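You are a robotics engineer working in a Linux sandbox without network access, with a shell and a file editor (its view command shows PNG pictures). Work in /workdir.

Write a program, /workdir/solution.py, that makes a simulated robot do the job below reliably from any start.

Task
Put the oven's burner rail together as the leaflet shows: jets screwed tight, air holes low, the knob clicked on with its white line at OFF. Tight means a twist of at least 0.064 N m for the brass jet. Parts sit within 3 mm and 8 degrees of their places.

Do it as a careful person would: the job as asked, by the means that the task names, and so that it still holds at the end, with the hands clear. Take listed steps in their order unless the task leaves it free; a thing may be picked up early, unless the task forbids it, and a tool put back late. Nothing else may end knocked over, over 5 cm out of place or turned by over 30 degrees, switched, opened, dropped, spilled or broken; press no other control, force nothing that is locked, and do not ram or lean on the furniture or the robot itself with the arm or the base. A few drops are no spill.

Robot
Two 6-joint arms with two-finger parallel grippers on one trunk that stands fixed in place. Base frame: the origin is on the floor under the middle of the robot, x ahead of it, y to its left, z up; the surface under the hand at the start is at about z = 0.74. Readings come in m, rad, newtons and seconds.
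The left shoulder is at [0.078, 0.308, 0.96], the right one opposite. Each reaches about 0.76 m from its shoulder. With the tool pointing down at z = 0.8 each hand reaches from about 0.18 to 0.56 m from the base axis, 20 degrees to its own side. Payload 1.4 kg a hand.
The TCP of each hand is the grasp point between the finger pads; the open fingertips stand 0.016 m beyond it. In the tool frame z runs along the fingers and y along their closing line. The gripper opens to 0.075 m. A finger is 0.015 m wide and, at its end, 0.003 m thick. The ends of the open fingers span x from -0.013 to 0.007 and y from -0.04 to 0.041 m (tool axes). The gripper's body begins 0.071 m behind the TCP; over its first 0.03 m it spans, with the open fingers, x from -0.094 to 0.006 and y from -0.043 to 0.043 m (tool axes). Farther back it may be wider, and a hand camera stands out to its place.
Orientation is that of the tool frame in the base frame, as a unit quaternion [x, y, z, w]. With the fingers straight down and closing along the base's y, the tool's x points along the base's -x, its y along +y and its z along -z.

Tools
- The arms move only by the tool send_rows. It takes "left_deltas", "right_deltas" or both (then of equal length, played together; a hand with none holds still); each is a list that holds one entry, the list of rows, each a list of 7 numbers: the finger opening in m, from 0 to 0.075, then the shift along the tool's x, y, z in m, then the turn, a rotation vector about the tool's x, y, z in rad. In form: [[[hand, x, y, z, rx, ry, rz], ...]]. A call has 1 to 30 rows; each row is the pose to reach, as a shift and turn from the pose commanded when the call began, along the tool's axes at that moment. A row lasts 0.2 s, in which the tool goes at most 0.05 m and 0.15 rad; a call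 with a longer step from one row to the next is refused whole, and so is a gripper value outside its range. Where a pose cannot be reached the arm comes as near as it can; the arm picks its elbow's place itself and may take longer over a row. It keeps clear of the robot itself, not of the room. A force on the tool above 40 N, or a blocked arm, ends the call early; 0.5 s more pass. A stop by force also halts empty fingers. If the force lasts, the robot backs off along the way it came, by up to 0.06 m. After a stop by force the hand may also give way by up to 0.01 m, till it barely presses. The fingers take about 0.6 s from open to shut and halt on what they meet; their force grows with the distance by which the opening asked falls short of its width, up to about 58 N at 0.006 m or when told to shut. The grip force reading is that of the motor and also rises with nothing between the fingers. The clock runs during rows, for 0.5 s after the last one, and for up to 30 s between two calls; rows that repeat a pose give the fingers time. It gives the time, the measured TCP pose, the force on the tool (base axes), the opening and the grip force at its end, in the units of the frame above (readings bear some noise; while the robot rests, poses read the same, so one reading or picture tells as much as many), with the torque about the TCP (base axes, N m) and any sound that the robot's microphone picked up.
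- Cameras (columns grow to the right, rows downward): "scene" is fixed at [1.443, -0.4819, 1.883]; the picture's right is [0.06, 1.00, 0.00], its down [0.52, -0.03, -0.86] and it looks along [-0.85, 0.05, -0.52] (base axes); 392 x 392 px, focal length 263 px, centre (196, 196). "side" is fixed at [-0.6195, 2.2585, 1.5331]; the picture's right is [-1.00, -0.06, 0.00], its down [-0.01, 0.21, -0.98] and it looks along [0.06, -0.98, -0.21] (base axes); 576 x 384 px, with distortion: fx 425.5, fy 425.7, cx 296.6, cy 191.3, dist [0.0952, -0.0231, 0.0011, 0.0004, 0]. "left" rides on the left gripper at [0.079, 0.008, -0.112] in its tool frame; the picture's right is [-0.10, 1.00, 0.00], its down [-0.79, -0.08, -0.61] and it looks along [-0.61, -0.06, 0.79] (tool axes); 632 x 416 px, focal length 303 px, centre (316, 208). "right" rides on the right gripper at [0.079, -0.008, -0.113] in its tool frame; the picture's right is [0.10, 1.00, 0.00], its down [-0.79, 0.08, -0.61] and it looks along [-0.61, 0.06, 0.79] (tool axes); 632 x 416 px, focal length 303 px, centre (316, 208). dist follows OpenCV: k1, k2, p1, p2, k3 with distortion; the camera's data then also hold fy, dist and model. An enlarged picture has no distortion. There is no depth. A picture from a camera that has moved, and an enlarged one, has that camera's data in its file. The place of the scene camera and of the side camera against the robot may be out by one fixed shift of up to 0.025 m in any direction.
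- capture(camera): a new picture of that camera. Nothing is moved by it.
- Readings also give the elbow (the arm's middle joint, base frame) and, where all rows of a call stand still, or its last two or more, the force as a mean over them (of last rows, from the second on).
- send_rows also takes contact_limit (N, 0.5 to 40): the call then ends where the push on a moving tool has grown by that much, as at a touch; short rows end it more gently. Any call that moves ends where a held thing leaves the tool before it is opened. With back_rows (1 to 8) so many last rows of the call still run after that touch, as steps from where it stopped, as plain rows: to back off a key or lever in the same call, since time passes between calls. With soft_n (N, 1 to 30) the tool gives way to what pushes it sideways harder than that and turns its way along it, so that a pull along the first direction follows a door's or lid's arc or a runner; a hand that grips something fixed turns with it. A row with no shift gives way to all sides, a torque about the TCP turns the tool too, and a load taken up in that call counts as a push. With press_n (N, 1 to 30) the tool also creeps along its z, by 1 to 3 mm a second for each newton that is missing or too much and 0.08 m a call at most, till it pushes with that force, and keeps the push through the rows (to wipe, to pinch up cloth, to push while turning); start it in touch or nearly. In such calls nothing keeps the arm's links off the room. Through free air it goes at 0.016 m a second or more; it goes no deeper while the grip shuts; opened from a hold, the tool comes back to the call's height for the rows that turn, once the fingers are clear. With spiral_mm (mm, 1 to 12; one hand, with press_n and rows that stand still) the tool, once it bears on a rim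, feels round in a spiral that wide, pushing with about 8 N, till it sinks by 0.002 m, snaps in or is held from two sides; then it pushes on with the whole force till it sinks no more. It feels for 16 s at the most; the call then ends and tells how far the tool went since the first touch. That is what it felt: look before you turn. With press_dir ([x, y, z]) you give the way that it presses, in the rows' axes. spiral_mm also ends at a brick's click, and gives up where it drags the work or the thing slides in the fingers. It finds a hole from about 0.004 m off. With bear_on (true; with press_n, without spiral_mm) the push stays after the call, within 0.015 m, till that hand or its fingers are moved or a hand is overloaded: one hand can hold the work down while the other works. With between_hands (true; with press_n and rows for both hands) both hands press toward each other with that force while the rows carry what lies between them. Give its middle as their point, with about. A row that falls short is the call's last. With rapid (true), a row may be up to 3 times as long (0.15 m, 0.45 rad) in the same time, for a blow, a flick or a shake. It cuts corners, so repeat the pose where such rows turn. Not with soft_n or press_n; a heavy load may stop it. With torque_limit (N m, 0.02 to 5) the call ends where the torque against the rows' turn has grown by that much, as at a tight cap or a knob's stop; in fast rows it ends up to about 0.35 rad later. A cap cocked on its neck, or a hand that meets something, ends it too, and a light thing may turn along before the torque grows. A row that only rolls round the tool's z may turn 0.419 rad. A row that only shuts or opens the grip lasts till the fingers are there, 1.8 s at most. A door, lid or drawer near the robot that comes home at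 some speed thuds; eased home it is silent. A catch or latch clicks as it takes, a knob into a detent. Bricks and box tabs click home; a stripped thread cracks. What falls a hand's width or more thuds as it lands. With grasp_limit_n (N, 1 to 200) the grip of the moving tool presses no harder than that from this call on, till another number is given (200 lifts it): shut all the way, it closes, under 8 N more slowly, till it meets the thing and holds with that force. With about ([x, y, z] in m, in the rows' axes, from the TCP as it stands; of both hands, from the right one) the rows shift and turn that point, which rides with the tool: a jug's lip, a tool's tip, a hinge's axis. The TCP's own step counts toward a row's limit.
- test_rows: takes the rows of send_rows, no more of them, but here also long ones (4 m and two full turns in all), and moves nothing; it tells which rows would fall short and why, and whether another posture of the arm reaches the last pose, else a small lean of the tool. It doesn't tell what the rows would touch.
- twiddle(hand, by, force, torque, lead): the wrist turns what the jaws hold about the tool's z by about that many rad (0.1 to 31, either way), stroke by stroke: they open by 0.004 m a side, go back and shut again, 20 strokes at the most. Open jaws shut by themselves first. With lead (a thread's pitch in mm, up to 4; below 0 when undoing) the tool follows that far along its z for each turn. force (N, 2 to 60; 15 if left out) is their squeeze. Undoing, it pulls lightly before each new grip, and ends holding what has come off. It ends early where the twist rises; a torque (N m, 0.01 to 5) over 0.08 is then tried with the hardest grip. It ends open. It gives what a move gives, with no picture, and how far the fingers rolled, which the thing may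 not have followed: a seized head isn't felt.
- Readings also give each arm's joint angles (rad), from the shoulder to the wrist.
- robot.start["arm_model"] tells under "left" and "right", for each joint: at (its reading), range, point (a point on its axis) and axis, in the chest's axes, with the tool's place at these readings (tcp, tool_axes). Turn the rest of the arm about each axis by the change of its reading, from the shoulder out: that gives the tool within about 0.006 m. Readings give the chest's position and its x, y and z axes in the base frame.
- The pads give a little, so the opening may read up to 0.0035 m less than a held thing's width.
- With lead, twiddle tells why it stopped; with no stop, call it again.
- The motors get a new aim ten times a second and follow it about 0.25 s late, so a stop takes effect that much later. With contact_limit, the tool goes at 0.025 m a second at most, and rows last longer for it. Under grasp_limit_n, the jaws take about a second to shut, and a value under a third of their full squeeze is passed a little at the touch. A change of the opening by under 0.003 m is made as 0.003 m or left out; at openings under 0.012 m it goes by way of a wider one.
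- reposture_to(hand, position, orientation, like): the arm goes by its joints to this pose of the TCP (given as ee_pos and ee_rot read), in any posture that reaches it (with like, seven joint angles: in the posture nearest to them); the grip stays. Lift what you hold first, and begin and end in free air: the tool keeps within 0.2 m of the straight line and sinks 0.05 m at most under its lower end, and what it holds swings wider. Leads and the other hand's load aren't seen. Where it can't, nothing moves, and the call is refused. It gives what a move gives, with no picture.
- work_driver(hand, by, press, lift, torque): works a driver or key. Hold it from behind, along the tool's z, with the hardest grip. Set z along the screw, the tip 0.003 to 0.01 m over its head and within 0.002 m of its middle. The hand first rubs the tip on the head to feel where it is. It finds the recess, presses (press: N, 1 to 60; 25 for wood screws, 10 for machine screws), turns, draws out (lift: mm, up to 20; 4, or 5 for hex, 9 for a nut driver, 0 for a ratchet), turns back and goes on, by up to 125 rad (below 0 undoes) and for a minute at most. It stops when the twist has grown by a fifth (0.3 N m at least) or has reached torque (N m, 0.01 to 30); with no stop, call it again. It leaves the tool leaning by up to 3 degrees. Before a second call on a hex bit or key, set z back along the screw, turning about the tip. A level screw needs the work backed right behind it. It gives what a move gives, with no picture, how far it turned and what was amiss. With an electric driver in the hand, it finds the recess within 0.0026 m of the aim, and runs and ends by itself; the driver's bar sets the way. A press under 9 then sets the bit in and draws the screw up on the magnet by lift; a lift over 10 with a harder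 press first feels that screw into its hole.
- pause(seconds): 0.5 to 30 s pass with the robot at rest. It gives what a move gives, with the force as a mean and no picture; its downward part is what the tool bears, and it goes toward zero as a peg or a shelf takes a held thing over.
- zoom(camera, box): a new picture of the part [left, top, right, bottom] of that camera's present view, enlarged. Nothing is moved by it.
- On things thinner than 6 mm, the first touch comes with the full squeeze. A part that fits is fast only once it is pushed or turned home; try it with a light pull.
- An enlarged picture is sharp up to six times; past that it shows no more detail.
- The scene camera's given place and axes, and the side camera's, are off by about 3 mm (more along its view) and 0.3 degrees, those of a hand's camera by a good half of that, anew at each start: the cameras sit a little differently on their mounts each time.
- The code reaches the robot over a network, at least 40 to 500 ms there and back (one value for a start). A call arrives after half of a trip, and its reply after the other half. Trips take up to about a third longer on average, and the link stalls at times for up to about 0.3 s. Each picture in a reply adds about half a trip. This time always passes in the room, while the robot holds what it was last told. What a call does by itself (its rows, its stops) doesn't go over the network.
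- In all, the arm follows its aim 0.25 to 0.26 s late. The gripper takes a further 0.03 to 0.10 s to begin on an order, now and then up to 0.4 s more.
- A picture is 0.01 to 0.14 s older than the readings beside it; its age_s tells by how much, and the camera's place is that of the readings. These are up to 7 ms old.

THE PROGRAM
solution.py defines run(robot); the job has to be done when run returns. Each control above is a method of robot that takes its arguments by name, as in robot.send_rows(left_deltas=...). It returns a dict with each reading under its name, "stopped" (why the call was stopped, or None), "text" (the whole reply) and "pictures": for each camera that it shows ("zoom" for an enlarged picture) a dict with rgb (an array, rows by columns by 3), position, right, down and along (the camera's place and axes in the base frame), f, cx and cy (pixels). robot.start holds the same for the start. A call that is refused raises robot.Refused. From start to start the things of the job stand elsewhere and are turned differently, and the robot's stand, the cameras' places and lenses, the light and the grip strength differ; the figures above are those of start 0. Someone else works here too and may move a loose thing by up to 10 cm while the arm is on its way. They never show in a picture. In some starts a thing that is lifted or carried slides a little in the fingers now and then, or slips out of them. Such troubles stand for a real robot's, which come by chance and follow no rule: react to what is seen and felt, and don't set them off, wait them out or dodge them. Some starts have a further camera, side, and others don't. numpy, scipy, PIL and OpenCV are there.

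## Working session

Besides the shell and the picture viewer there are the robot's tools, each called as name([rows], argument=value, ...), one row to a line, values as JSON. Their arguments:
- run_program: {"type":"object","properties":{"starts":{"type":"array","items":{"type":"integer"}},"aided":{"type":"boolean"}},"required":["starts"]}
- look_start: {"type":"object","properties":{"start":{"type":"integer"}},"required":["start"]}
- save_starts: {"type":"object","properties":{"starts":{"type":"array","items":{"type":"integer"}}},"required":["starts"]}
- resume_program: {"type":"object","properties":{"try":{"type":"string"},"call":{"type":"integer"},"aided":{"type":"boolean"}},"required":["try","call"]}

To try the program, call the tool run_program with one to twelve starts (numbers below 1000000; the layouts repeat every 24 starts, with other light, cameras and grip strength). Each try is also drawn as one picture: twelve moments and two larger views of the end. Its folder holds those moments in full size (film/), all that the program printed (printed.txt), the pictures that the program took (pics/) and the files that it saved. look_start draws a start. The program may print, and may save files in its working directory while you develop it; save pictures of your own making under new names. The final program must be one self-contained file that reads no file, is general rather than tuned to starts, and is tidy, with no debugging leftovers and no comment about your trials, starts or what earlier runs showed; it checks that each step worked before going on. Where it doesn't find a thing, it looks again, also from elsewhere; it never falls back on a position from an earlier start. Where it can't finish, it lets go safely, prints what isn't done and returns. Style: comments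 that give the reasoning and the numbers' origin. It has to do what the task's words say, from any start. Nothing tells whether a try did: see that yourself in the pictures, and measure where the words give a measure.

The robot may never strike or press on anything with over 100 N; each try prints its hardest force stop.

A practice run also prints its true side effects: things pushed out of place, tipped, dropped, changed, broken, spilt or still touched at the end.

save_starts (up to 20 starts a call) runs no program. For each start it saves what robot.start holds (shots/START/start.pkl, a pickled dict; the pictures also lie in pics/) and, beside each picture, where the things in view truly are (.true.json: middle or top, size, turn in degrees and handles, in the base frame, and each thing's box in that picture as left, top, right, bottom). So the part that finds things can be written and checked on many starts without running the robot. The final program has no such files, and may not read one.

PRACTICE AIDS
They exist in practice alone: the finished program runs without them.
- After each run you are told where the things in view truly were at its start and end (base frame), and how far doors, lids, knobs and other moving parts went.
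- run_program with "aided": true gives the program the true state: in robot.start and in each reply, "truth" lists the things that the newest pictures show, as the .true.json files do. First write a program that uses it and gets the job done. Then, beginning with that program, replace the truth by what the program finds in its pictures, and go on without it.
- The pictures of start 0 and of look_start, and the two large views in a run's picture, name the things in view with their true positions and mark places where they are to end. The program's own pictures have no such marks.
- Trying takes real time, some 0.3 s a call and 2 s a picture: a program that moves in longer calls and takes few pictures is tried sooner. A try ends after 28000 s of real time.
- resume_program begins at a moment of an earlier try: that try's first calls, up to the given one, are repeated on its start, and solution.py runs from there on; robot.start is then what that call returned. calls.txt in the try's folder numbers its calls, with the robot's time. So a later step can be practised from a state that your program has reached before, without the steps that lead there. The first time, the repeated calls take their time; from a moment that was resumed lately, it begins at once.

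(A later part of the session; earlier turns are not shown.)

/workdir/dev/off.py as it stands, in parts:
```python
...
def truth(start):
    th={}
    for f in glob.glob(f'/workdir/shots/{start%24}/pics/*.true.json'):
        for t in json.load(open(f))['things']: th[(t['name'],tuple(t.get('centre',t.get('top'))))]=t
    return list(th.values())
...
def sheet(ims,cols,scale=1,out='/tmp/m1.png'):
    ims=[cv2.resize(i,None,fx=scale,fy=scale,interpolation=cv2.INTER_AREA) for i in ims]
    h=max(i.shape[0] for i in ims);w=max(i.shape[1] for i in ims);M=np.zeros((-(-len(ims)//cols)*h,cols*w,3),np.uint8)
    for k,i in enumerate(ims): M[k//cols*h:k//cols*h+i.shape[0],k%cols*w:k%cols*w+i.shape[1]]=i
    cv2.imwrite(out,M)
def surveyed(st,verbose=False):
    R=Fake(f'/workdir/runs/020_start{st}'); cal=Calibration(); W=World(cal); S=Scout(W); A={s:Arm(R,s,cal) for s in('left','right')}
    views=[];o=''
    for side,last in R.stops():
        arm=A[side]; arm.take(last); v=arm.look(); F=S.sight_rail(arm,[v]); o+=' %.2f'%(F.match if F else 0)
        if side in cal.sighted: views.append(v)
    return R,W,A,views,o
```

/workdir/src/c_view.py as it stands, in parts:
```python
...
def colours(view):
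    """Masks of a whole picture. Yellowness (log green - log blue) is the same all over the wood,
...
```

```bash
cd /workdir; cat src/g_scout.py src/h_job.py
```

```text
# ---------------------------------------------------------------------------- finding things

GOOD = 0.5   # a thing that is there matches by 0.6 to 0.9, a wrong one by 0.4 at the most
RESTING = spread_of(np.array([12, 12, 4]), np.array([1.5, 1.5, 5]))


class Scout:
    """Keeps the world up to date from the pictures of a hand that stands still."""

    def __init__(self, world):
        self.world, self.calibration = world, world.calibration
        self.trail = {}   # where a part of each shape was last seen before it went missing

    def missing(self):
        return [shape for shape, count in KIT.items() if sum(part.shape is shape for part in self.world.parts) < count]

    def forget(self, part):
        self.trail[part.shape] = part.mid
        if part in self.world.parts:
            self.world.parts.remove(part)

    def find_rail(self, view):
        """The rail from scratch: the long yellow patch gives its line, the outline tells which way round."""
        best = Fit(None)
        for u in blobs(view, "brass", [], (0.1, 0.3)):
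            X = view.on_plane(u, TABLE + 0.03)
            along = heading(np.linalg.eigh(np.cov(X.T))[1][:, -1])
            for flip in (0, np.pi):
                axes = [turn(UP * (along + flip + a)) for a in np.arange(-12, 13, 3) * DEG]
                guesses = [Pose(X.mean(0) - R @ (0, 0.03, 0.03), R) for R in axes]
                found = locate([view], RAIL, guesses, spread_of(np.array([40, 40, 12]), 3.5), 0.08)
                best = max(best, found, key=lambda f: f.match)
        return best

    def sight_rail(self, arm, views, held=()):
        """The rail's pose as these views show it, or None. The calibration learns from it, which
        moves the hand's true pose; the views and the result are moved along."""
        rail, seen, others = self.world.rail, Fit(None), [*self.world.things(RAIL), *held]
        if rail is not None:
            if len(views[0].outline(RAIL, rail, others)[0]) * 7 * views[0].pixel_size(rail.p) < 0.4:
                return None   # too little of its edges is in view
            rough = arm.side not in self.calibration.sighted
            guesses = [rail.nudged(np.r_[0, 0, 0, 0, 0, a * DEG]) for a in ((0, -3, 3, -6, 6, -9, 9) if rough else (0, -2, 2))]
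            seen = locate(views, RAIL, guesses, spread_of(30 if rough else 10, 3), 0.06 if rough else 0.025, others)
        if seen.match < GOOD:
            seen = self.find_rail(views[0])
        DEBUG('rail', seen)
        if seen.match < GOOD:
            return None
        before = arm.pose
        self.calibration.observe(arm, seen)
        change = arm.pose @ before.inv()
        for view in views:
            view.eye, view.hand = change @ view.eye, change @ view.hand
        for part in self.world.parts:
            if part.seat:
                part.pose = part.seat.pose(self.world.rail)
        return change @ seen.pose

    def read_ends(self, view, part):
        """Turn a tube's pose so that its air holes are near z = 0, if this view shows one."""
        if not part.ends_known:
            vote = air_hole_vote(view, part.shape, part.pose)
            DEBUG('vote', part, vote)
            part.ends_known = vote != 0
            if vote < 0:
                part.pose = part.pose @ Pose(UP * part.shape.height, turn(EX * np.pi))

    def check(self, arm, part, view=None):
        """Whether a resting part is still about where it was; its pose is measured anew. Without
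        a view, or if that leaves a doubt, an enlarged picture decides."""
        close = view is None
        view = view or arm.look(part.mid, part.shape.size + 0.02)
        turns = [0] if part.shape.round and abs(elevation(part.pose)) > 75 * DEG else [0, -8, 8, -16, 16]
        guesses = [part.pose.swung(UP * a * DEG, part.mid) for a in turns]
        found = locate([view], part.shape, guesses, RESTING, 0.02, self.world.things(part))
        DEBUG('check', part, found, close)
        if found.match < GOOD:
            return not close and self.check(arm, part)
        part.pose = found.pose
        if close:
            self.read_ends(view, part)
        return True

    def identify(self, view, guesses):
        """Add the part that matches best, given lists of guesses by shape, if it is a missing one."""
        fits = [(locate([view], shape, poses, RESTING, 0.02, self.world.things()), shape) for shape, poses in guesses]
        found, shape = max(fits, key=lambda entry: entry[0].match * (entry[0].count > 25))
        part = Part(shape, found.pose)
        DEBUG('identify', part, found)
        # The same thing is seen up to 25 mm apart from two sides.
        twin = any(other.shape is shape and np.linalg.norm(other.mid - part.mid) < 0.025 for other in self.world.parts)
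        if found.match > GOOD and shape in self.missing() and not twin:
            self.world.parts.append(part)
            self.read_ends(view, part)

    def discover(self, arm, view, thorough):
        """Take a close look at whatever may be a missing part. If thorough, it may have fallen over."""
        def examine(u, shapes, height=None):
            if set(shapes) & set(self.missing()):
                guesses = []
                for shape in shapes:
                    spot = view.on_plane(u, TABLE + (height or shape.height))
                    floor = self.world.floor(spot)
                    spot = np.r_[view.on_plane(u, floor + (height or shape.height))[:2], floor]
                    rests = shape.rests if (thorough or shape is JET) and height else shape.rests[:1]
                    guesses += [(shape, lying_at(shape, [rest], spot)) for rest in rests]
                self.identify(arm.look(guesses[0][1][0] @ shapes[0].mid, shapes[0].size + 0.025), guesses)

        for u in mouths(view, self.world.things(), 0.8 if thorough else 0.9):
            examine(u, TUBES)
        for colour, shapes, least in (("red", [KNOB], 18), ("brass", [SMALL_HEAD, JET], 10), ("grey", [LARGE_HEAD], 40)):
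            for u in blobs(view, colour, self.world.things(), (least * MM, 85 * MM)):
                examine(u.mean(0), shapes, 0.015)
        # What colour doesn't show, such as a tube on its side, is sought by its outline alone.
        for shape in self.missing() if thorough else []:
            if shape in self.trail:
                spot = np.r_[self.trail[shape][:2], TABLE]
                for offset in ((0, 0), (0.07, 0.07), (0.07, -0.07), (-0.07, 0.07), (-0.07, -0.07)):
                    poses = lying_at(shape, shape.rests[:2], spot + np.r_[offset, 0])
                    if shape in self.missing() and view.open_to(poses[0].p[None]).all():
                        found = locate([view], shape, poses, spread_of(np.array([50, 50, 8]), 4), 0.05, self.world.things())
                        if found.match > 0.7 * GOOD:
                            examine(view.pixels(found.pose @ shape.mid), [shape], 0.012)

    def scan(self, arm, thorough=False):
        """Bring all that a whole picture shows up to date; gives that picture."""
        view = arm.look()
        self.sight_rail(arm, [view])
        if arm.side in self.calibration.sighted:
            for part in [part for part in self.world.parts if not part.seat]:
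                skin = part.pose @ part.shape.skin
                if np.linalg.norm(part.mid - view.eye.p) < 0.36 and view.open_to(skin, self.world.things(part)).mean() > 0.85:
                    if not self.check(arm, part, view):
                        self.forget(part)
            self.discover(arm, view, thorough)
        return view

    def measure_hold(self, view, hold):
        """Measure how a part lies in the fingers. It can shift along them and pivot about their closing line."""
        guesses = [view.hand @ hold.pose.swung(EY * a * DEG, PAD) for a in (0, -7, 7, -15, 15, -25, 25)]
        spread = spread_of(np.array([4, 2, 4]), np.array([1.5, 4, 1.5]), view.hand.R)
        found = locate([view], hold.shape, guesses, spread, 0.013)
        DEBUG('hold', hold, view.hand.inv() @ found.pose, found)
        if found.match < 0.8 * GOOD:
            raise Mishap(f"the {hold.shape.name} doesn't show in the fingers")
        hold.pose = view.hand.inv() @ found.pose

    def measure_seat(self, arm, seat, hold=None):
        """The pose that a part has when put on its seat, as seen from here; gives the close view too."""
        top = self.world.rail @ seat.foot + UP * seat.guide
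        far = np.linalg.norm(arm.pose @ hold.pose @ hold.shape.mid - top) if hold else 0
        focus = (top + arm.pose @ hold.pose @ hold.shape.mid) / 2 if hold else self.world.rail @ (seat.foot + seat.shape.mid)
        views, held = [arm.look(), arm.look(focus, seat.shape.size + far / 2 + 0.008)], []
        if hold:
            self.measure_hold(views[1], hold)
            held = [(hold.shape, arm.pose @ hold.pose)]
        rail = self.sight_rail(arm, views, held)
        if rail is None:
            raise Mishap("the rail doesn't show")
        target = rail @ Pose(seat.foot)
        if seat.base:
            # A tube has play on its jet, and its mouth is far above the rail.
            base = seat.base.pose(rail)
            held = [(hold.shape, arm.pose @ hold.pose)] if hold else []
            found = fit(views[::-1], seat.base.shape, base, spread_of(0.7, 0.7), 2 * MM, [*held, *self.world.things(seat.base.part)[1:]])
            DEBUG('base', found, base)
            if found.match > 0.7 * GOOD:
                target = Pose(found.pose @ (base.inv() @ target.p), target.R)
        return target, views[1]


# ---------------------------------------------------------------------------- the job

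# Hand poses as (x, y, z, azimuth, tilt). From the surveys the two cameras cover all the table in reach.
PARK = {"left": (0.23, 0.50, 0.97, 0, 0), "right": (0.27, -0.42, 0.97, 0, 0)}
SURVEY = {"left": [(0.41, 0.26, 0.96, 0, 0.22), (0.47, 0.36, 0.96, 0, 0.35), (0.34, 0.33, 0.96, 0, 0.1), (0.26, 0.33, 0.96, 0, 0)],
          "right": [(0.41, -0.05, 0.96, 0.15, 0.22), (0.45, -0.14, 0.96, 0.15, 0.35), (0.34, -0.08, 0.96, 0.15, 0.1), (0.26, -0.08, 0.96, 0.15, 0)]}
CARRY_GRIP = 40   # N
SCREW_GRIP = 16   # N
THREAD = 3.5 * MM
SOCKET = 10 * MM


class Job:
    def __init__(self, robot):
        self.robot, self.world = robot, World(Calibration())
        self.arms = [Arm(robot, side, self.world.calibration) for side in ("left", "right")]
        self.planner, self.scout = Planner(self.world, self.arms), Scout(self.world)
        self.hold, self.parked, self.views = None, set(), []
        places = zip(("first", "middle", "last"), STUDS, (LONG_TUBE, SHORT_TUBE, LONG_TUBE), (LARGE_HEAD, SMALL_HEAD, LARGE_HEAD))
        jets, tubes, heads = [], [], []
        for place, stud, tube, head in places:
            jets.append(Seat(place + " jet", JET, stud + UP * THREAD, 9 * MM - THREAD, home=stud))
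            tubes.append(Seat(place + " mixer tube", tube, stud, JET.height))
            heads.append(Seat(place + " burner head", head, stud + UP * (tube.height - SOCKET), SOCKET, base=tubes[-1]))
        self.seats = [*jets, *tubes, *heads, Seat("knob", KNOB, SHAFT + UP * 7 * MM, 5.3 * MM, home=SHAFT + UP * 2 * MM)]

    # ------------------------------------------------------------------------ getting about

    def travel(self, arm, goal):
        """Take a hand to a pose, once the other one is out of the way."""
        for other in self.arms:
            if other is not arm:
                self.park(other)
        self.parked.discard(arm)
        load = self.hold.pose @ self.hold.shape.skin if self.hold else None
        arm.follow(self.planner.route(arm, goal, load))

    def park(self, arm):
        if arm not in self.parked:
            *place, azimuth, tilt = PARK[arm.side]
            arm.follow(self.planner.route(arm, Pose(place, pointing(azimuth, tilt))))
            self.parked.add(arm)

    def rise(self, arm, height):
        arm.follow(arm.straight(raised(arm, arm.pose, arm.pose.p[2] + height), 0.015))

    def survey(self, thorough=False):
        for arm in self.arms:
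            for *place, azimuth, tilt in SURVEY[arm.side]:
                arm.grip = 0.075
                self.travel(arm, Pose(place, pointing(azimuth, tilt)))
                view = self.scout.scan(arm, thorough)
                if arm.side in self.world.calibration.sighted:
                    self.views.append(view)
                if thorough and not self.scout.missing():
                    return

    def look_around(self, point, distance):
        """Take a hand to one place after another from which a point shows."""
        for arm, hand in self.planner.lookouts(point, distance):
            arm.grip = 0.075
            self.travel(arm, hand)
            yield arm

    def find_all(self):
        """Look for what is missing: round where it was last seen, then over the whole table."""
        for shape in self.scout.missing():
            if shape in self.scout.trail and shape in self.scout.missing():
                for arm in self.look_around(np.r_[self.scout.trail[shape][:2], TABLE], 0.17):
                    self.scout.scan(arm, True)
                    if shape not in self.scout.missing():
                        break
        if self.scout.missing():
            self.survey(True)
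        if self.scout.missing():
            raise Mishap("not found: " + ", ".join(shape.name for shape in self.scout.missing()))

    # ------------------------------------------------------------------------ handling a part

    def fetch(self, seat):
        """Pick up a part for a seat. If the look from above it changes the plan, return without one."""
        self.find_all()
        plan = self.planner.plan([part for part in self.world.parts if part.shape is seat.shape and not part.seat], seat)
        if plan is None:
            raise Mishap(f"no hand can get at the {seat.shape.name}")
        hand, hold = plan
        arm, part, planned = hold.arm, hold.part, hold.part.pose
        DEBUG('plan', hold, hand)
        if not part.ends_known:
            for looker in self.look_around(part.mid, 0.1):
                if not self.scout.check(looker, part):
                    return self.scout.forget(part)
                if part.ends_known:
                    return
            raise Mishap("the tube's air holes don't show")
        arm.grip = opening_for(hold.width)
        above = clearing(hand, part)
        self.travel(arm, raised(arm, hand, hand.p[2] + above + 0.035))
        self.scout.scan(arm)
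        for close in (False, True):
            if close:
                arm.settle(hand.shifted(UP * above))
                if not self.scout.check(arm, part):
                    self.scout.forget(part)
            # The hand follows the part's shift and its turn about the upright.
            hand = hand.swung(UP * part.pose.minus(planned)[5], planned @ part.shape.mid).shifted(part.mid - planned @ part.shape.mid)
            moved, planned = np.linalg.norm(part.mid - planned @ part.shape.mid), part.pose
            if part not in self.world.parts or moved > 0.02 or not self.planner.allows(arm, hand, arm.grip):
                return DEBUG('replan', moved)
        arm.settle(hand, 0.012)
        DEBUG('at', arm, hand)
        hold.pose = arm.pose.inv() @ part.pose
        self.world.parts.remove(part)
        self.hold = hold
        arm.set_grip(0, CARRY_GRIP)
        DEBUG('grip', arm)
        if abs(arm.opening - hold.width) > 5 * MM:
            self.let_go(part.pose)
            raise Mishap(f"the fingers didn't close on the {part.shape.name} as planned")
        self.rise(arm, 0.025)

    def let_go(self, pose):
        """Open the fingers on a part that will rest at this pose, and lift them clear."""
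        arm, part = self.hold.arm, self.hold.part
        part.pose, width, self.hold = pose, self.hold.width, None
        self.world.parts.append(part)
        arm.set_grip(opening_for(width))
        self.rise(arm, clearing(arm.pose, part) + 0.01)
        return part

    def set_down(self, seat):
        """Put the held part on the table so that it can be taken up in a better way."""
        hold, arm = self.hold, self.hold.arm
        _, hand, then = self.planner.setting(hold, seat, arm.pose.p)
        if hand is None:
            raise Mishap(f"no place to set the {hold.shape.name} down")
        DEBUG('set', hand, then)
        self.travel(arm, hand.shifted(UP * 0.03))
        arm.settle(hand.shifted(UP * 0.02))
        planned = hand @ hold.pose
        self.scout.measure_hold(arm.look(arm.pose @ hold.pose @ hold.shape.mid, hold.shape.size + 0.012), hold)
        # If it has pivoted in the fingers, the hand makes up for that as far as it can.
        better = planned @ hold.pose.inv()
        hand = better if self.planner.allows(arm, better, opening_for(hold.width)) else hand
        lowest = min((hand @ hold.pose @ hold.shape.skin)[:, 2].min(), (hand @ TIPS)[:, 2].min())
        arm.shake(arm.straight(hand.shifted(UP * (TABLE - 3 * MM - lowest)), 0.008))
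        DEBUG('at', arm, hand)
        part = self.let_go(then.pose)
        seat.misses = 0
        if not self.scout.check(arm, part):
            self.scout.forget(part)

    def mount(self, seat, hand):
        """Lower the held part onto its seat by sight, and let go once it is seen to be on."""
        hold, arm = self.hold, self.hold.arm
        spin = Pose(R=self.world.rail.R.T @ hand.R @ hold.pose.R)
        self.travel(arm, hand.shifted(UP * (seat.guide + 0.025)))
        for gap in (0.022, 0.007):
            arm.settle(hand.shifted(UP * (seat.guide + gap)))
            target, _ = self.scout.measure_seat(arm, seat, hold)
            hand = target @ spin @ hold.pose.inv()
            DEBUG('at', arm, hand)
            if np.linalg.norm((hand.p - arm.pose.p)[:2]) > 0.025 or not self.planner.allows(arm, hand, opening_for(hold.width)):
                raise Mishap(f"the way to the {seat.name}'s seat has changed")
        for _ in range(3):
            arm.settle(hand.shifted(UP * (seat.guide + 0.004)))
            DEBUG('at', arm, hand)
            if np.linalg.norm((hand.p - arm.pose.p)[:2]) < 0.8 * MM:
                break
        seat.misses += 1
        arm.shake(arm.straight(hand.shifted(-UP * 3 * MM), 0.004))
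        DEBUG('at', arm, hand)
        target, _ = self.scout.measure_seat(arm, seat, hold)
        off = (arm.pose @ hold.pose).p - target.p
        DEBUG('seated', seat, off)
        if off[2] > min(0.55 * seat.guide, 6 * MM) or np.hypot(*off[:2]) > 3 * MM:
            raise Mishap(f"the {seat.name} didn't go on")
        if seat.shape is KNOB:
            self.click_on(seat)
        part = self.let_go(seat.pose(self.world.rail))
        seat.part, part.seat = part, seat
        self.confirm(arm, seat)
        seat.done = seat.shape is not JET

    def click_on(self, seat):
        STOP()

    def standing(self, arm, seat):
        """How far a seat's part is from where it is put on (shift and turn); None if it isn't there."""
        target, view = self.scout.measure_seat(arm, seat)
        found = locate([view], seat.shape, [target], spread_of(np.array([2, 2, 4]), np.array([3, 3, 4])), 0.012, self.world.things(seat.part)[1:])
        DEBUG('standing', seat, found, target)
        return found.pose.minus(target) if found.match > 0.8 * GOOD else None

    def confirm(self, arm, seat):
        off = self.standing(arm, seat)
        if off is None or np.hypot(*off[:2]) > 3 * MM or off[2] > 3.5 * MM or np.hypot(*off[3:5]) > 8 * DEG:
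            part, seat.part, seat.done = seat.part, None, False
            part.seat = None
            if not self.scout.check(arm, part):
                self.scout.forget(part)
            raise Mishap(f"the {seat.name} doesn't sit right")

    def screw(self, seat):
        arm, hands = self.planner.strokes(seat)
        DEBUG('strokes', arm, hands)
        arm.grip = opening = opening_for(2 * JET.radius)
        # The arm's error differs along the stroke, so the jet is measured from both ends and the middle.
        marks, errors = [len(hands) - 1, len(hands) // 2, 0], []
        stud = self.world.rail @ seat.foot
        for k in marks:
            self.travel(arm, hands[k].shifted(UP * 0.025))
            target, _ = self.scout.measure_seat(arm, seat)
            errors.append((arm.q, arm.pose.inv() @ target.p))
        errors = [arm.pose_at(q) @ seen - stud for q, seen in errors]
        DEBUG('errors', errors)
        shifts = np.vander(np.arange(len(hands)), 3) @ np.polyfit(marks, errors, 2)
        hands = [hand.shifted(shift) for hand, shift in zip(hands, shifts)]
        swing = STROKE_STEP * (len(hands) - 1)
        forth = [arm.joints_for(hand.shifted(-UP * MM * k / len(hands))) for k, hand in enumerate(hands)]
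        back = [arm.joints_for(hand.shifted(UP * 4 * MM)) for hand in hands[::-1]]
        for stroke in range(int(5 * 2 * np.pi / swing)):
            arm.settle(hands[0], 0.012)
            arm.set_grip(0, SCREW_GRIP)
            DEBUG('stroke0', arm, hands[0])
            stop = arm.follow(forth[1:], torque_limit=0.12)
            DEBUG('stroke1', arm, hands[-1], stop)
            arm.set_grip(opening)
            if stop:
                break
            arm.follow(back)
        self.rise(arm, 0.03)
        off = self.standing(arm, seat)
        seat.done = True

    # ------------------------------------------------------------------------ the whole

    def step(self, seat):
        if seat.part:
            return self.screw(seat)
        if not self.hold:
            return self.fetch(seat)
        cost, hand = self.planner.mounting(self.hold, seat)
        if np.isfinite(cost) and seat.misses < 3:
            return self.mount(seat, hand)
        self.set_down(seat)

    def recover(self):
        """After a mishap: note a part that has left the fingers, and get the hands clear."""
        if self.hold and self.hold.arm.opening < self.hold.width - 5 * MM:
            self.hold.part.pose = self.hold.arm.pose @ self.hold.pose
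            self.hold.part.ends_known = self.hold.shape not in TUBES
            self.scout.forget(self.hold.part)
            self.hold = None
        for arm in self.arms:
            if arm not in self.parked:
                if not self.hold and arm.grip == 0:
                    arm.set_grip(min(arm.opening + SPARE, 0.075))
                self.rise(arm, float(np.clip(TABLE + 0.2 - arm.pose.p[2], 0, 0.035)))

    def complete(self, seat):
        for _ in range(20):
            if seat.done:
                return
            try:
                self.step(seat)
            except Mishap as mishap:
                DEBUG('mishap', mishap)
                self.recover()
        raise Mishap("gave up on the " + seat.name)

    def run(self):
        self.survey()
        self.find_all()
        self.world.carve(self.views)
        for seat in self.seats:
            self.complete(seat)
        for arm in self.arms:
            self.park(arm)
```

```bash
cd /workdir; for f in dev/mk.sh dev/rec.py dev/dbg.py dev/v.sh dev/off.py dev/t5.py dev/t4.py dev/rep.py dev/layouts.py; do echo "#### $f"; cat $f; done; ls runs; ls shots | head -50
```

```text
#### dev/mk.sh
cd /workdir; cat src/*.py dev/rec.py dev/dbg.py $1 > solution.py; python3 -c "import solution"
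#### dev/rec.py

import pickle as _pk, os as _os
LOG=[]
class Rec:
    """logs all calls; with /workdir/replay.txt ('run N') the first N calls are answered from that run's log"""
    def __init__(s,robot):
        s._r=robot; s.start=robot.start; s.Refused=robot.Refused; s.old=[]
        if 'arm_model' not in robot.start or _os.path.exists('/workdir/replay.txt'):
            run,n=open('/workdir/replay.txt').read().split()
            L=_pk.load(open('/workdir/runs/'+run+'/log.pkl','rb')); s.start=L[0][2]
            s.old=[l for l in L if l[0] not in('note','start')][:int(n)]
        LOG.append(('start',{},s.start))
    def __getattr__(s,n):
        f=getattr(s._r,n)
        def g(**kw):
            if s.old:
                k,kw0,r=s.old.pop(0); assert k==n,('replay differs',ncalls(),k,n); kw=kw0
                if not s.old: print('--- live from call',ncalls()+1)
            else: r=f(**kw)
            LOG.append((n,kw,r)); return r
        return g
def note(*a): LOG.append(('note',a,None))
def ncalls(): return sum(1 for l in LOG if l[0] not in('note','start'))
def dump(): _pk.dump(LOG,open('log.pkl','wb'))
np.set_printoptions(linewidth=200,suppress=True,precision=1)
def show(e): return '%s mm %s deg'%(e[:3]*1e3,np.degrees(e[3:]))
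#### dev/dbg.py

import time as _time, traceback as _tb
class Halt(Exception): pass
def STOP(): raise Halt()
OUT=[]; _t0=_time.time()
def sn(shape): return ''.join(w[:2] for w in shape.name.split())
def mm(v): return np.round(np.asarray(v)*1e3,1).tolist()
def e6(e): return '%s %s'%(mm(e[:3]),np.round(np.degrees(e[3:]),1).tolist())
def hp(h): return '%s az%.0f t%.0f'%(mm(h.p),np.degrees(heading(-np.cross(h.R[:,1],-UP))),tilt_of(h)/DEG)
def tru(shape,mid):
    T=[t for l in LOG[-3:] if l[2] for t in l[2].get('truth',[]) if t['name']==shape.name]
    if not T: return ''
    t=min(T,key=lambda t:np.linalg.norm(t['centre']-mid)); return 'true%s y%.0f t%.0f'%(mm(t['centre']),t['yaw'],t.get('tilt',-1))
def extra(r): return [l for l in r['text'].split('\n') if l and not l.startswith(('left_','right_','chest','time'))]
def DEBUG(k,*a):
    if k=='rail': s='%.2f n%d'%(a[0].match,a[0].count)
    elif k=='vote': s='%s %d'%(sn(a[0].shape),a[1])
    elif k in('check','identify'):
        m=a[1].pose@a[0].shape.mid; s='%s %.2f n%d %s el%.0f %s %s'%(sn(a[0].shape),a[1].match,a[1].count,mm(m),elevation(a[1].pose)/DEG,a[2:] or '',tru(a[0].shape,m))
    elif k=='hold': s='%.2f change %s at %s'%(a[2].match,e6(a[1].minus(a[0].pose)),mm(a[1].p))
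    elif k=='base': s='%.2f %s'%(a[0].match,e6(a[0].pose.minus(a[1])))
    elif k=='plan': s='%s %s %s w%.0f'%(a[0].arm.side,sn(a[0].shape),hp(a[1]),a[0].width*1e3)
    elif k in('at','stroke0','stroke1'): s='%s F%s T%s op%.1f %s %s'%(e6(a[0].pose.minus(a[1])),a[0].force.tolist(),a[0].reply[a[0].side+'_torque'],a[0].opening*1e3,a[2:] or '',extra(a[0].reply) or '')
    elif k=='grip': s='%.1f %s'%(a[0].opening*1e3,a[0].reply[a[0].side+'_gripper_force'])
    elif k=='set': s='%s el%.0f'%(hp(a[0]),elevation(a[1].pose)/DEG)
    elif k=='seated': s='%s %s'%(a[0].name,mm(a[1]))
    elif k=='standing': s='%s %.2f %s %s'%(a[0].name,a[1].match,e6(a[1].pose.minus(a[2])),tru(a[0].shape,a[1].pose.p))
    elif k=='strokes': s='%s %s .. %s'%(a[0].side,hp(a[1][0]),hp(a[1][-1]))
    elif k=='errors': s=str(mm(a[0]))
    else: s=' '.join(map(str,a))
    t=next((l[2]['time'] for l in LOG[::-1] if l[2] and 'time' in l[2]),0)
    OUT.append('%d %.0fs %s %s'%(ncalls(),t,k,s.replace(', ',',')))
    if k=='mishap':
        DEBUG.n+=1
        if DEBUG.n>MAXMISHAPS: STOP()
DEBUG.n=0; MAXMISHAPS=6
def run(robot):
    robot=Rec(robot)
    try: main(robot)
    except Halt: print('halt at',ncalls())
    except Exception: OUT.append(_tb.format_exc()); print('CRASH',_tb.format_exc()[-300:])
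    finally:
        dump(); open('dbg.txt','w').write('\n'.join(OUT)+'\n'); print('mishaps',DEBUG.n,'wall %.0f'%(_time.time()-_t0))
def main(robot): Job(robot).run()
#### dev/v.sh
# usage: v.sh run from to [exclude-regex]
awk -v a=$2 -v b=$3 '$1+0>=a && $1+0<=b || !($1 ~ /^[0-9]+$/)' /workdir/runs/$1/dbg.txt | grep -v -E " (${4:-rail|identify}) " | grep -v 'check.*False' | sed -e 's/\["[a-z]* joints allow[^"]*"\]*//' -e 's/the commanded pose is now the measured one//' | cut -c1-${W:-170}
#### dev/off.py
import pickle,sys,glob,json,time
for f in sorted(glob.glob('/workdir/src/[a-h]_*.py')): exec(compile(open(f).read(),f,'exec'))
np.set_printoptions(linewidth=200,suppress=True,precision=1)
def DEBUG(*a): pass
class Fake:
    """plays whole pictures of a log; zoom by resampling"""
    def __init__(s,run):
        s.L=pickle.load(open(run+'/log.pkl','rb')); s.start=s.L[0][2]; s.nz=0
    def stops(s):
        last=s.start
        for k,a,r in s.L[1:]:
            if k=='note': continue
            if 'left_ee_pos' in r: last=r
            if k=='capture': s.pic=r['pictures'][a['camera']]; yield a['camera'],last
    def capture(s,camera): return {'pictures':{camera:s.pic}}
    def zoom(s,camera,box):
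        s.nz+=1
        p=s.pic;l,t,r,b=box;k=632/(r-l)
        im=cv2.resize(p['rgb'][t:b,l:r],None,fx=k,fy=k,interpolation=cv2.INTER_CUBIC)
        return {'pictures':{'zoom':dict(p,rgb=im,f=p['f']*k,cx=(p['cx']-l)*k,cy=(p['cy']-t)*k)}}
def truth(start):
    th={}
    for f in glob.glob(f'/workdir/shots/{start%24}/pics/*.true.json'):
        for t in json.load(open(f))['things']: th[(t['name'],tuple(t.get('centre',t.get('top'))))]=t
    return list(th.values())
def draw(view,items,txt=''):
    im=view.rgb[...,::-1].copy()
    for shape,pose in items:
        for p in view.outline(shape,pose,[(s,q) for s,q in items if q is not pose],spacing=5)[1]: cv2.circle(im,(int(p[0]*8),int(p[1]*8)),5,(0,255,0),-1,cv2.LINE_AA,3)
    im=im[::-1,::-1].copy(); cv2.putText(im,txt,(3,14),0,.5,(255,255,0),1); return im
def sheet(ims,cols,scale=1,out='/tmp/m1.png'):
    ims=[cv2.resize(i,None,fx=scale,fy=scale,interpolation=cv2.INTER_AREA) for i in ims]
    h=max(i.shape[0] for i in ims);w=max(i.shape[1] for i in ims);M=np.zeros((-(-len(ims)//cols)*h,cols*w,3),np.uint8)
    for k,i in enumerate(ims): M[k//cols*h:k//cols*h+i.shape[0],k%cols*w:k%cols*w+i.shape[1]]=i
    cv2.imwrite(out,M)
def surveyed(st,verbose=False):
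    R=Fake(f'/workdir/runs/020_start{st}'); cal=Calibration(); W=World(cal); S=Scout(W); A={s:Arm(R,s,cal) for s in('left','right')}
    views=[];o=''
    for side,last in R.stops():
        arm=A[side]; arm.take(last); v=arm.look(); F=S.sight_rail(arm,[v]); o+=' %.2f'%(F.match if F else 0)
        if side in cal.sighted: views.append(v)
    return R,W,A,views,o
#### dev/t5.py
exec(open('/workdir/dev/t4.py').read().split("if __name__")[0])
ims=[]
for st in map(int,sys.argv[1:]):
    R,W,A,views,o=surveyed(st); W.parts=from_truth(st).world.parts
    sh=W.rail.p[:2]-[t for t in truth(st) if t['name']=='burner rail'][0]['centre'][:2]
    for p in W.parts: p.pose=p.pose.shifted(np.r_[sh,0])
    W.carve(views)
    h=(W.clutter<0).sum(2); im=cv2.applyColorMap(np.clip(h*7,0,255).astype(np.uint8),cv2.COLORMAP_JET); im[h==0]=(200,200,200); im[(h==0)&~W.empty[:,:,0]]=(255,255,255)
    im=cv2.resize(im,None,fx=3,fy=3,interpolation=cv2.INTER_NEAREST)
    for s,p in W.things():
        for X in p@s.skin: cv2.circle(im,tuple(((X[1::-1]-W.CORNER[1::-1])*300+1).astype(int)),0,(0,0,0),1)
    im=im[::-1,::-1].copy(); cv2.putText(im,str(st),(3,14),0,.5,(255,255,255),2); ims.append(im)
sheet(ims,3)
#### dev/t4.py
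exec(open('/workdir/dev/off.py').read())
NAMES={s.name:s for s in KIT}
def from_truth(st):
    job=Job(Fake(f'/workdir/runs/020_start50')); W=job.world; T=truth(st)
    import pickle; start=pickle.load(open(f'/workdir/shots/{st%24}/start.pkl','rb'))
    r=[t for t in T if t['name']=='burner rail'][0]; W.calibration.rail=Pose((*r['centre'][:2],TABLE),turn(UP*r['yaw']*DEG))
    solid=np.zeros(W.empty.shape,bool)
    for t in T:
        if t['name'] in NAMES:
            s=NAMES[t['name']]; el=90 if not t.get('tilt') else 0
            W.parts.append(Part(s,s.resting(np.r_[t['centre'][:2],TABLE],turn(UP*t['yaw']*DEG)@turn(EY*(90-el)*DEG))))
        elif t['name']!='burner rail' and 'size' in t:
            X=Pose(t['centre'],turn(UP*t['yaw']*DEG)).inv()@W.GRID
            solid|=(np.abs(X)<np.array(t['size'])/2+.01).all(-1)
    x0=min(p.mid[0] for p in W.parts)-.05
    solid|=(W.GRID[...,0]>r['centre'][0]+.14)&(abs(W.GRID[...,1]-r['centre'][1])<.2)&(W.GRID[...,2]<1)
    W.empty=~solid&(W.GRID[...,0]>x0)&(W.GRID[...,1]>-.32)&(W.GRID[...,1]<.7)&(W.GRID[...,0]<.75); W.clutter=(ndimage.distance_transform_edt(~solid)-.5)*W.CELL
    return job
def az(h): return '%.0f/%.0f'%(np.degrees(heading(np.cross(h.R[:,1],UP))),tilt_of(h)/DEG)
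def play(job):
    W,P=job.world,job.planner; o=''
    for seat in job.seats:
        o+=' |'
        for n in range(6):
            plan=P.plan([p for p in W.parts if p.shape is seat.shape and not p.seat],seat)
            if plan is None: return o+' NOPLAN '+seat.name
            hand,hold=plan; part=hold.part; W.parts.remove(part); o+=' '+hold.arm.side[0].upper()+az(hand)
            c,h=P.mounting(hold,seat)
            if np.isfinite(c):
                o+='>M'+az(h); part.seat=seat; seat.part=part; part.pose=seat.pose(W.rail); W.parts.append(part)
                if seat.shape is JET:
                    try: arm,hs=P.strokes(seat); o+=' S%s%d/%.0f'%(arm.side[0],7.5*(len(hs)-1),tilt_of(hs[0])/DEG)
                    except Mishap: return o+' NOSTROKES'
                seat.done=True; break
            c,h,then=P.setting(hold,seat,hand.p)
            if h is None: return o+' NOSET'
            o+='>s'+az(h); part.pose=then.pose; W.parts.append(part)
        else: return o+' LOOP'
    return o
if __name__=='__main__':
  for st in map(int,sys.argv[1:]):
    t0=time.time(); job=from_truth(st); o=play(job); print(st,'%.0fs'%(time.time()-t0),o,flush=True)
#### dev/rep.py
import pickle,sys,numpy as np
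L=[l for l in pickle.load(open(sys.argv[1]+'/log.pkl','rb')) if l[0] not in('note','start')]
a,b=int(sys.argv[2]),int(sys.argv[3])
for i in range(a,min(b,len(L))+1):
    k,kw,r=L[i-1]
    if k in('zoom','capture'): print(i,k); continue
    s=kw.get('hand') or ('left' if 'left_deltas' in kw else 'right')
    o={x:v for x,v in kw.items() if 'deltas' not in x}
    if s+'_deltas' in kw: o['n']=len(kw[s+'_deltas'][0]); o['g']=round(kw[s+'_deltas'][0][-1][0],4)
    print(i,k,s,o,'t',r.get('time'),np.round(np.array(r[s+'_ee_pos'])*1e3,1).tolist(),'F',r[s+'_contact_force'],'T',r[s+'_torque'],'op',r[s+'_opening'],r[s+'_gripper_force'],r['stopped'],[l for l in r['text'].split('\n') if l and not l.startswith(('left_','right_','chest','time'))])
#### dev/layouts.py
import json,glob,pickle,sys
for s in range(24):
    th={}
    for f in glob.glob(f'shots/{s}/pics/*.true.json'):
        for t in json.load(open(f))['things']:
            th[(t['name'],tuple(t.get('centre',t.get('top'))))]=t
    d=pickle.load(open(f'shots/{s}/start.pkl','rb'))
    print(s,'L',d['left_ee_pos'][:2],'R',d['right_ee_pos'][:2],list(d['pictures']))
    o=''
    for k in sorted(th):
        t=th[k]
        if any(w in k[0] for w in['burner','jet','mixer','knob','leaflet']):
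            o+=' %s(%.3f,%.3f,y%d%s)'%(''.join(w[:2] for w in k[0].split()),k[1][0],k[1][1],t['yaw'],',t%d'%t['tilt'] if t['tilt'] not in (0,) and 'jet' not in k[0] or ('jet' in k[0] and t['tilt']!=90) else '')
    print('   ',o)
002_start1
004_start0
005_start0
006_start1
007_start11
008_start12
009_start17
009_start21
009_start5
010_start17
010_start21
010_start5
011_start11
012_start11
013_start11
014_start11
015_start11
016_start11
017_start14
018_start14
019_start14
019_start25
019_start29
019_start35
019_start43
020_start50
020_start54
020_start55
020_start56
020_start57
020_start58
020_start59
020_start62
020_start63
020_start64
020_start65
020_start69
021_start55
021_start62
022_start55
023_start55
023_start62
0
1
10
11
12
13
14
15
16
17
18
19
2
20
21
22
23
3
4
5
6
7
8
9
```

View /workdir/start0/pics/000_scene.png

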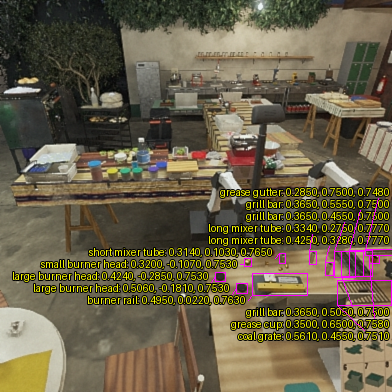

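```bash
cd /workdir; sed -i "s/o+=' %.2f'%(F.match if F else 0)/o+=' %d'%(F is not None)/" dev/off.py; time python3 dev/t5.py 62 55 65 58 59 69; ls -la /tmp/m1.png
```

```text
-rw-r--r-- 1 agent agent 82116 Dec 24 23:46 /tmp/m1.png
real	0m19.752s
user	0m19.175s
sys	0m0.632s
```

View /tmp/m1.png

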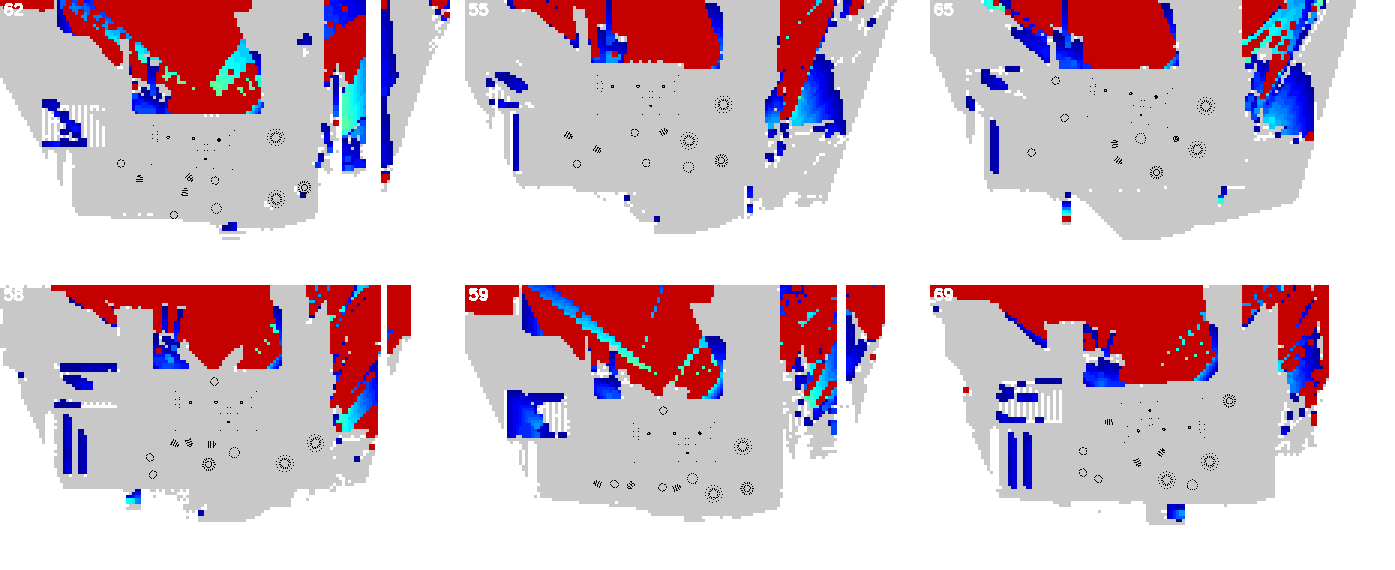

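```bash
cd /workdir; cat > dev/t6.py <<'E'
exec(open('/workdir/dev/off.py').read())
st=int(sys.argv[1]); R,W,A,views,o=surveyed(st); print(o,len(views))
sheet([v.rgb[::-1,::-1,::-1].copy() for v in views],3,.8)
for t in truth(st): print(t['name'],t.get('centre',t.get('top')),t.get('size'),t.get('yaw'))
E
python3 dev/t6.py 55
```

```text
 1 1 1 0 1 1 1 0 8
burner rail [0.625, 0.267, 0.763] [0.271, 0.13, 0.047] -91.0
long mixer tube [0.5, 0.278, 0.777] [0.025, 0.025, 0.075] 152.0
large burner head [0.594, -0.018, 0.753] [0.056, 0.056, 0.026] 87.0
short mixer tube [0.395, 0.47, 0.765] [0.025, 0.025, 0.05] -46.0
small burner head [0.407, -0.011, 0.753] [0.042, 0.042, 0.026] 119.0
long mixer tube [0.399, 0.24, 0.777] [0.025, 0.025, 0.075] 11.0
large burner head [0.473, 0.097, 0.753] [0.056, 0.056, 0.026] 18.0
brass jet [0.49, 0.498, 0.749] [0.018, 0.018, 0.022] -119.0
brass jet [0.443, 0.402, 0.749] [0.018, 0.018, 0.022] -122.0
brass jet [0.503, 0.18, 0.749] [0.018, 0.018, 0.022] -59.0
gas knob [0.385, 0.099, 0.753] [0.034, 0.034, 0.026] -92.0
```

View /tmp/m1.png

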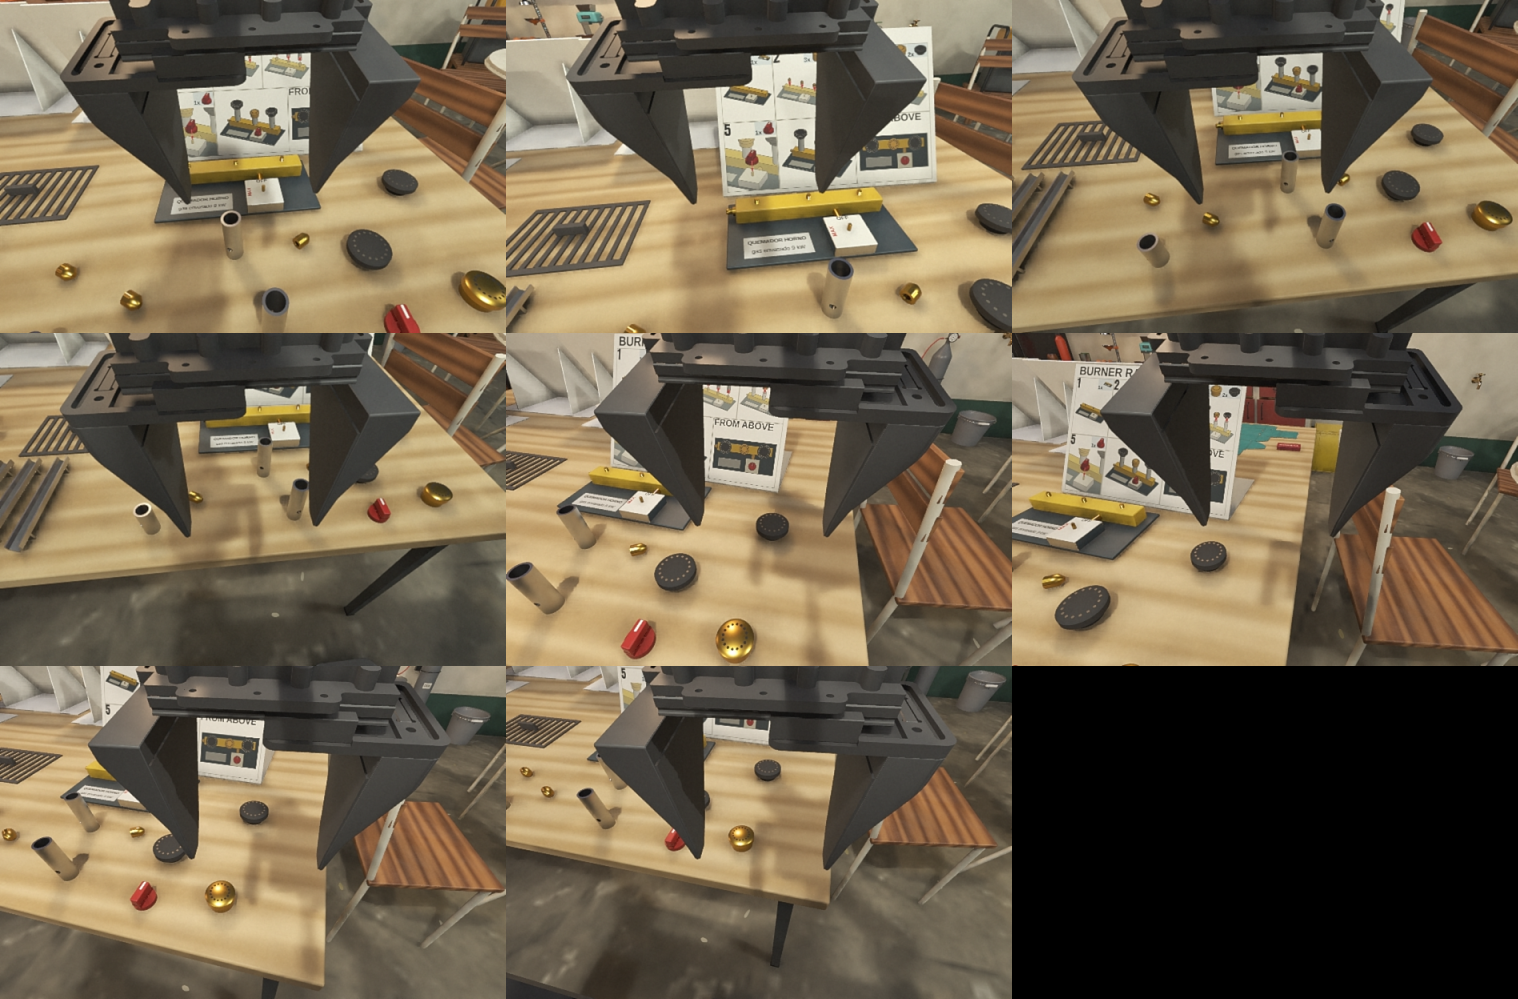

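```bash
cd /workdir; cat > dev/t7.py <<'E'
exec(open('/workdir/dev/off.py').read())
ims=[]
for st in map(int,sys.argv[1:]):
    R,W,A,views,o=surveyed(st)
    for v in [views[i] for i in (1,3,-3,-1)]:
        m=colours(v)['wood']; log=cv2.GaussianBlur(np.log(v.rgb.astype(np.float32)+8),(0,0),1)[...,1]; l=log-np.median(log[m])
        im=v.rgb[...,::-1].copy(); im[m&(l>-.4)]=(0,200,0); im[m&(l<=-.4)]=(0,255,255); im[m&(l<-.6)]=(0,128,255); im[m&(l<-.8)]=(0,0,255)
        ims.append(im[::-1,::-1].copy())
sheet(ims,4,.55)
E
python3 dev/t7.py 55 62 65 59 69
```

```text
(no output)
```

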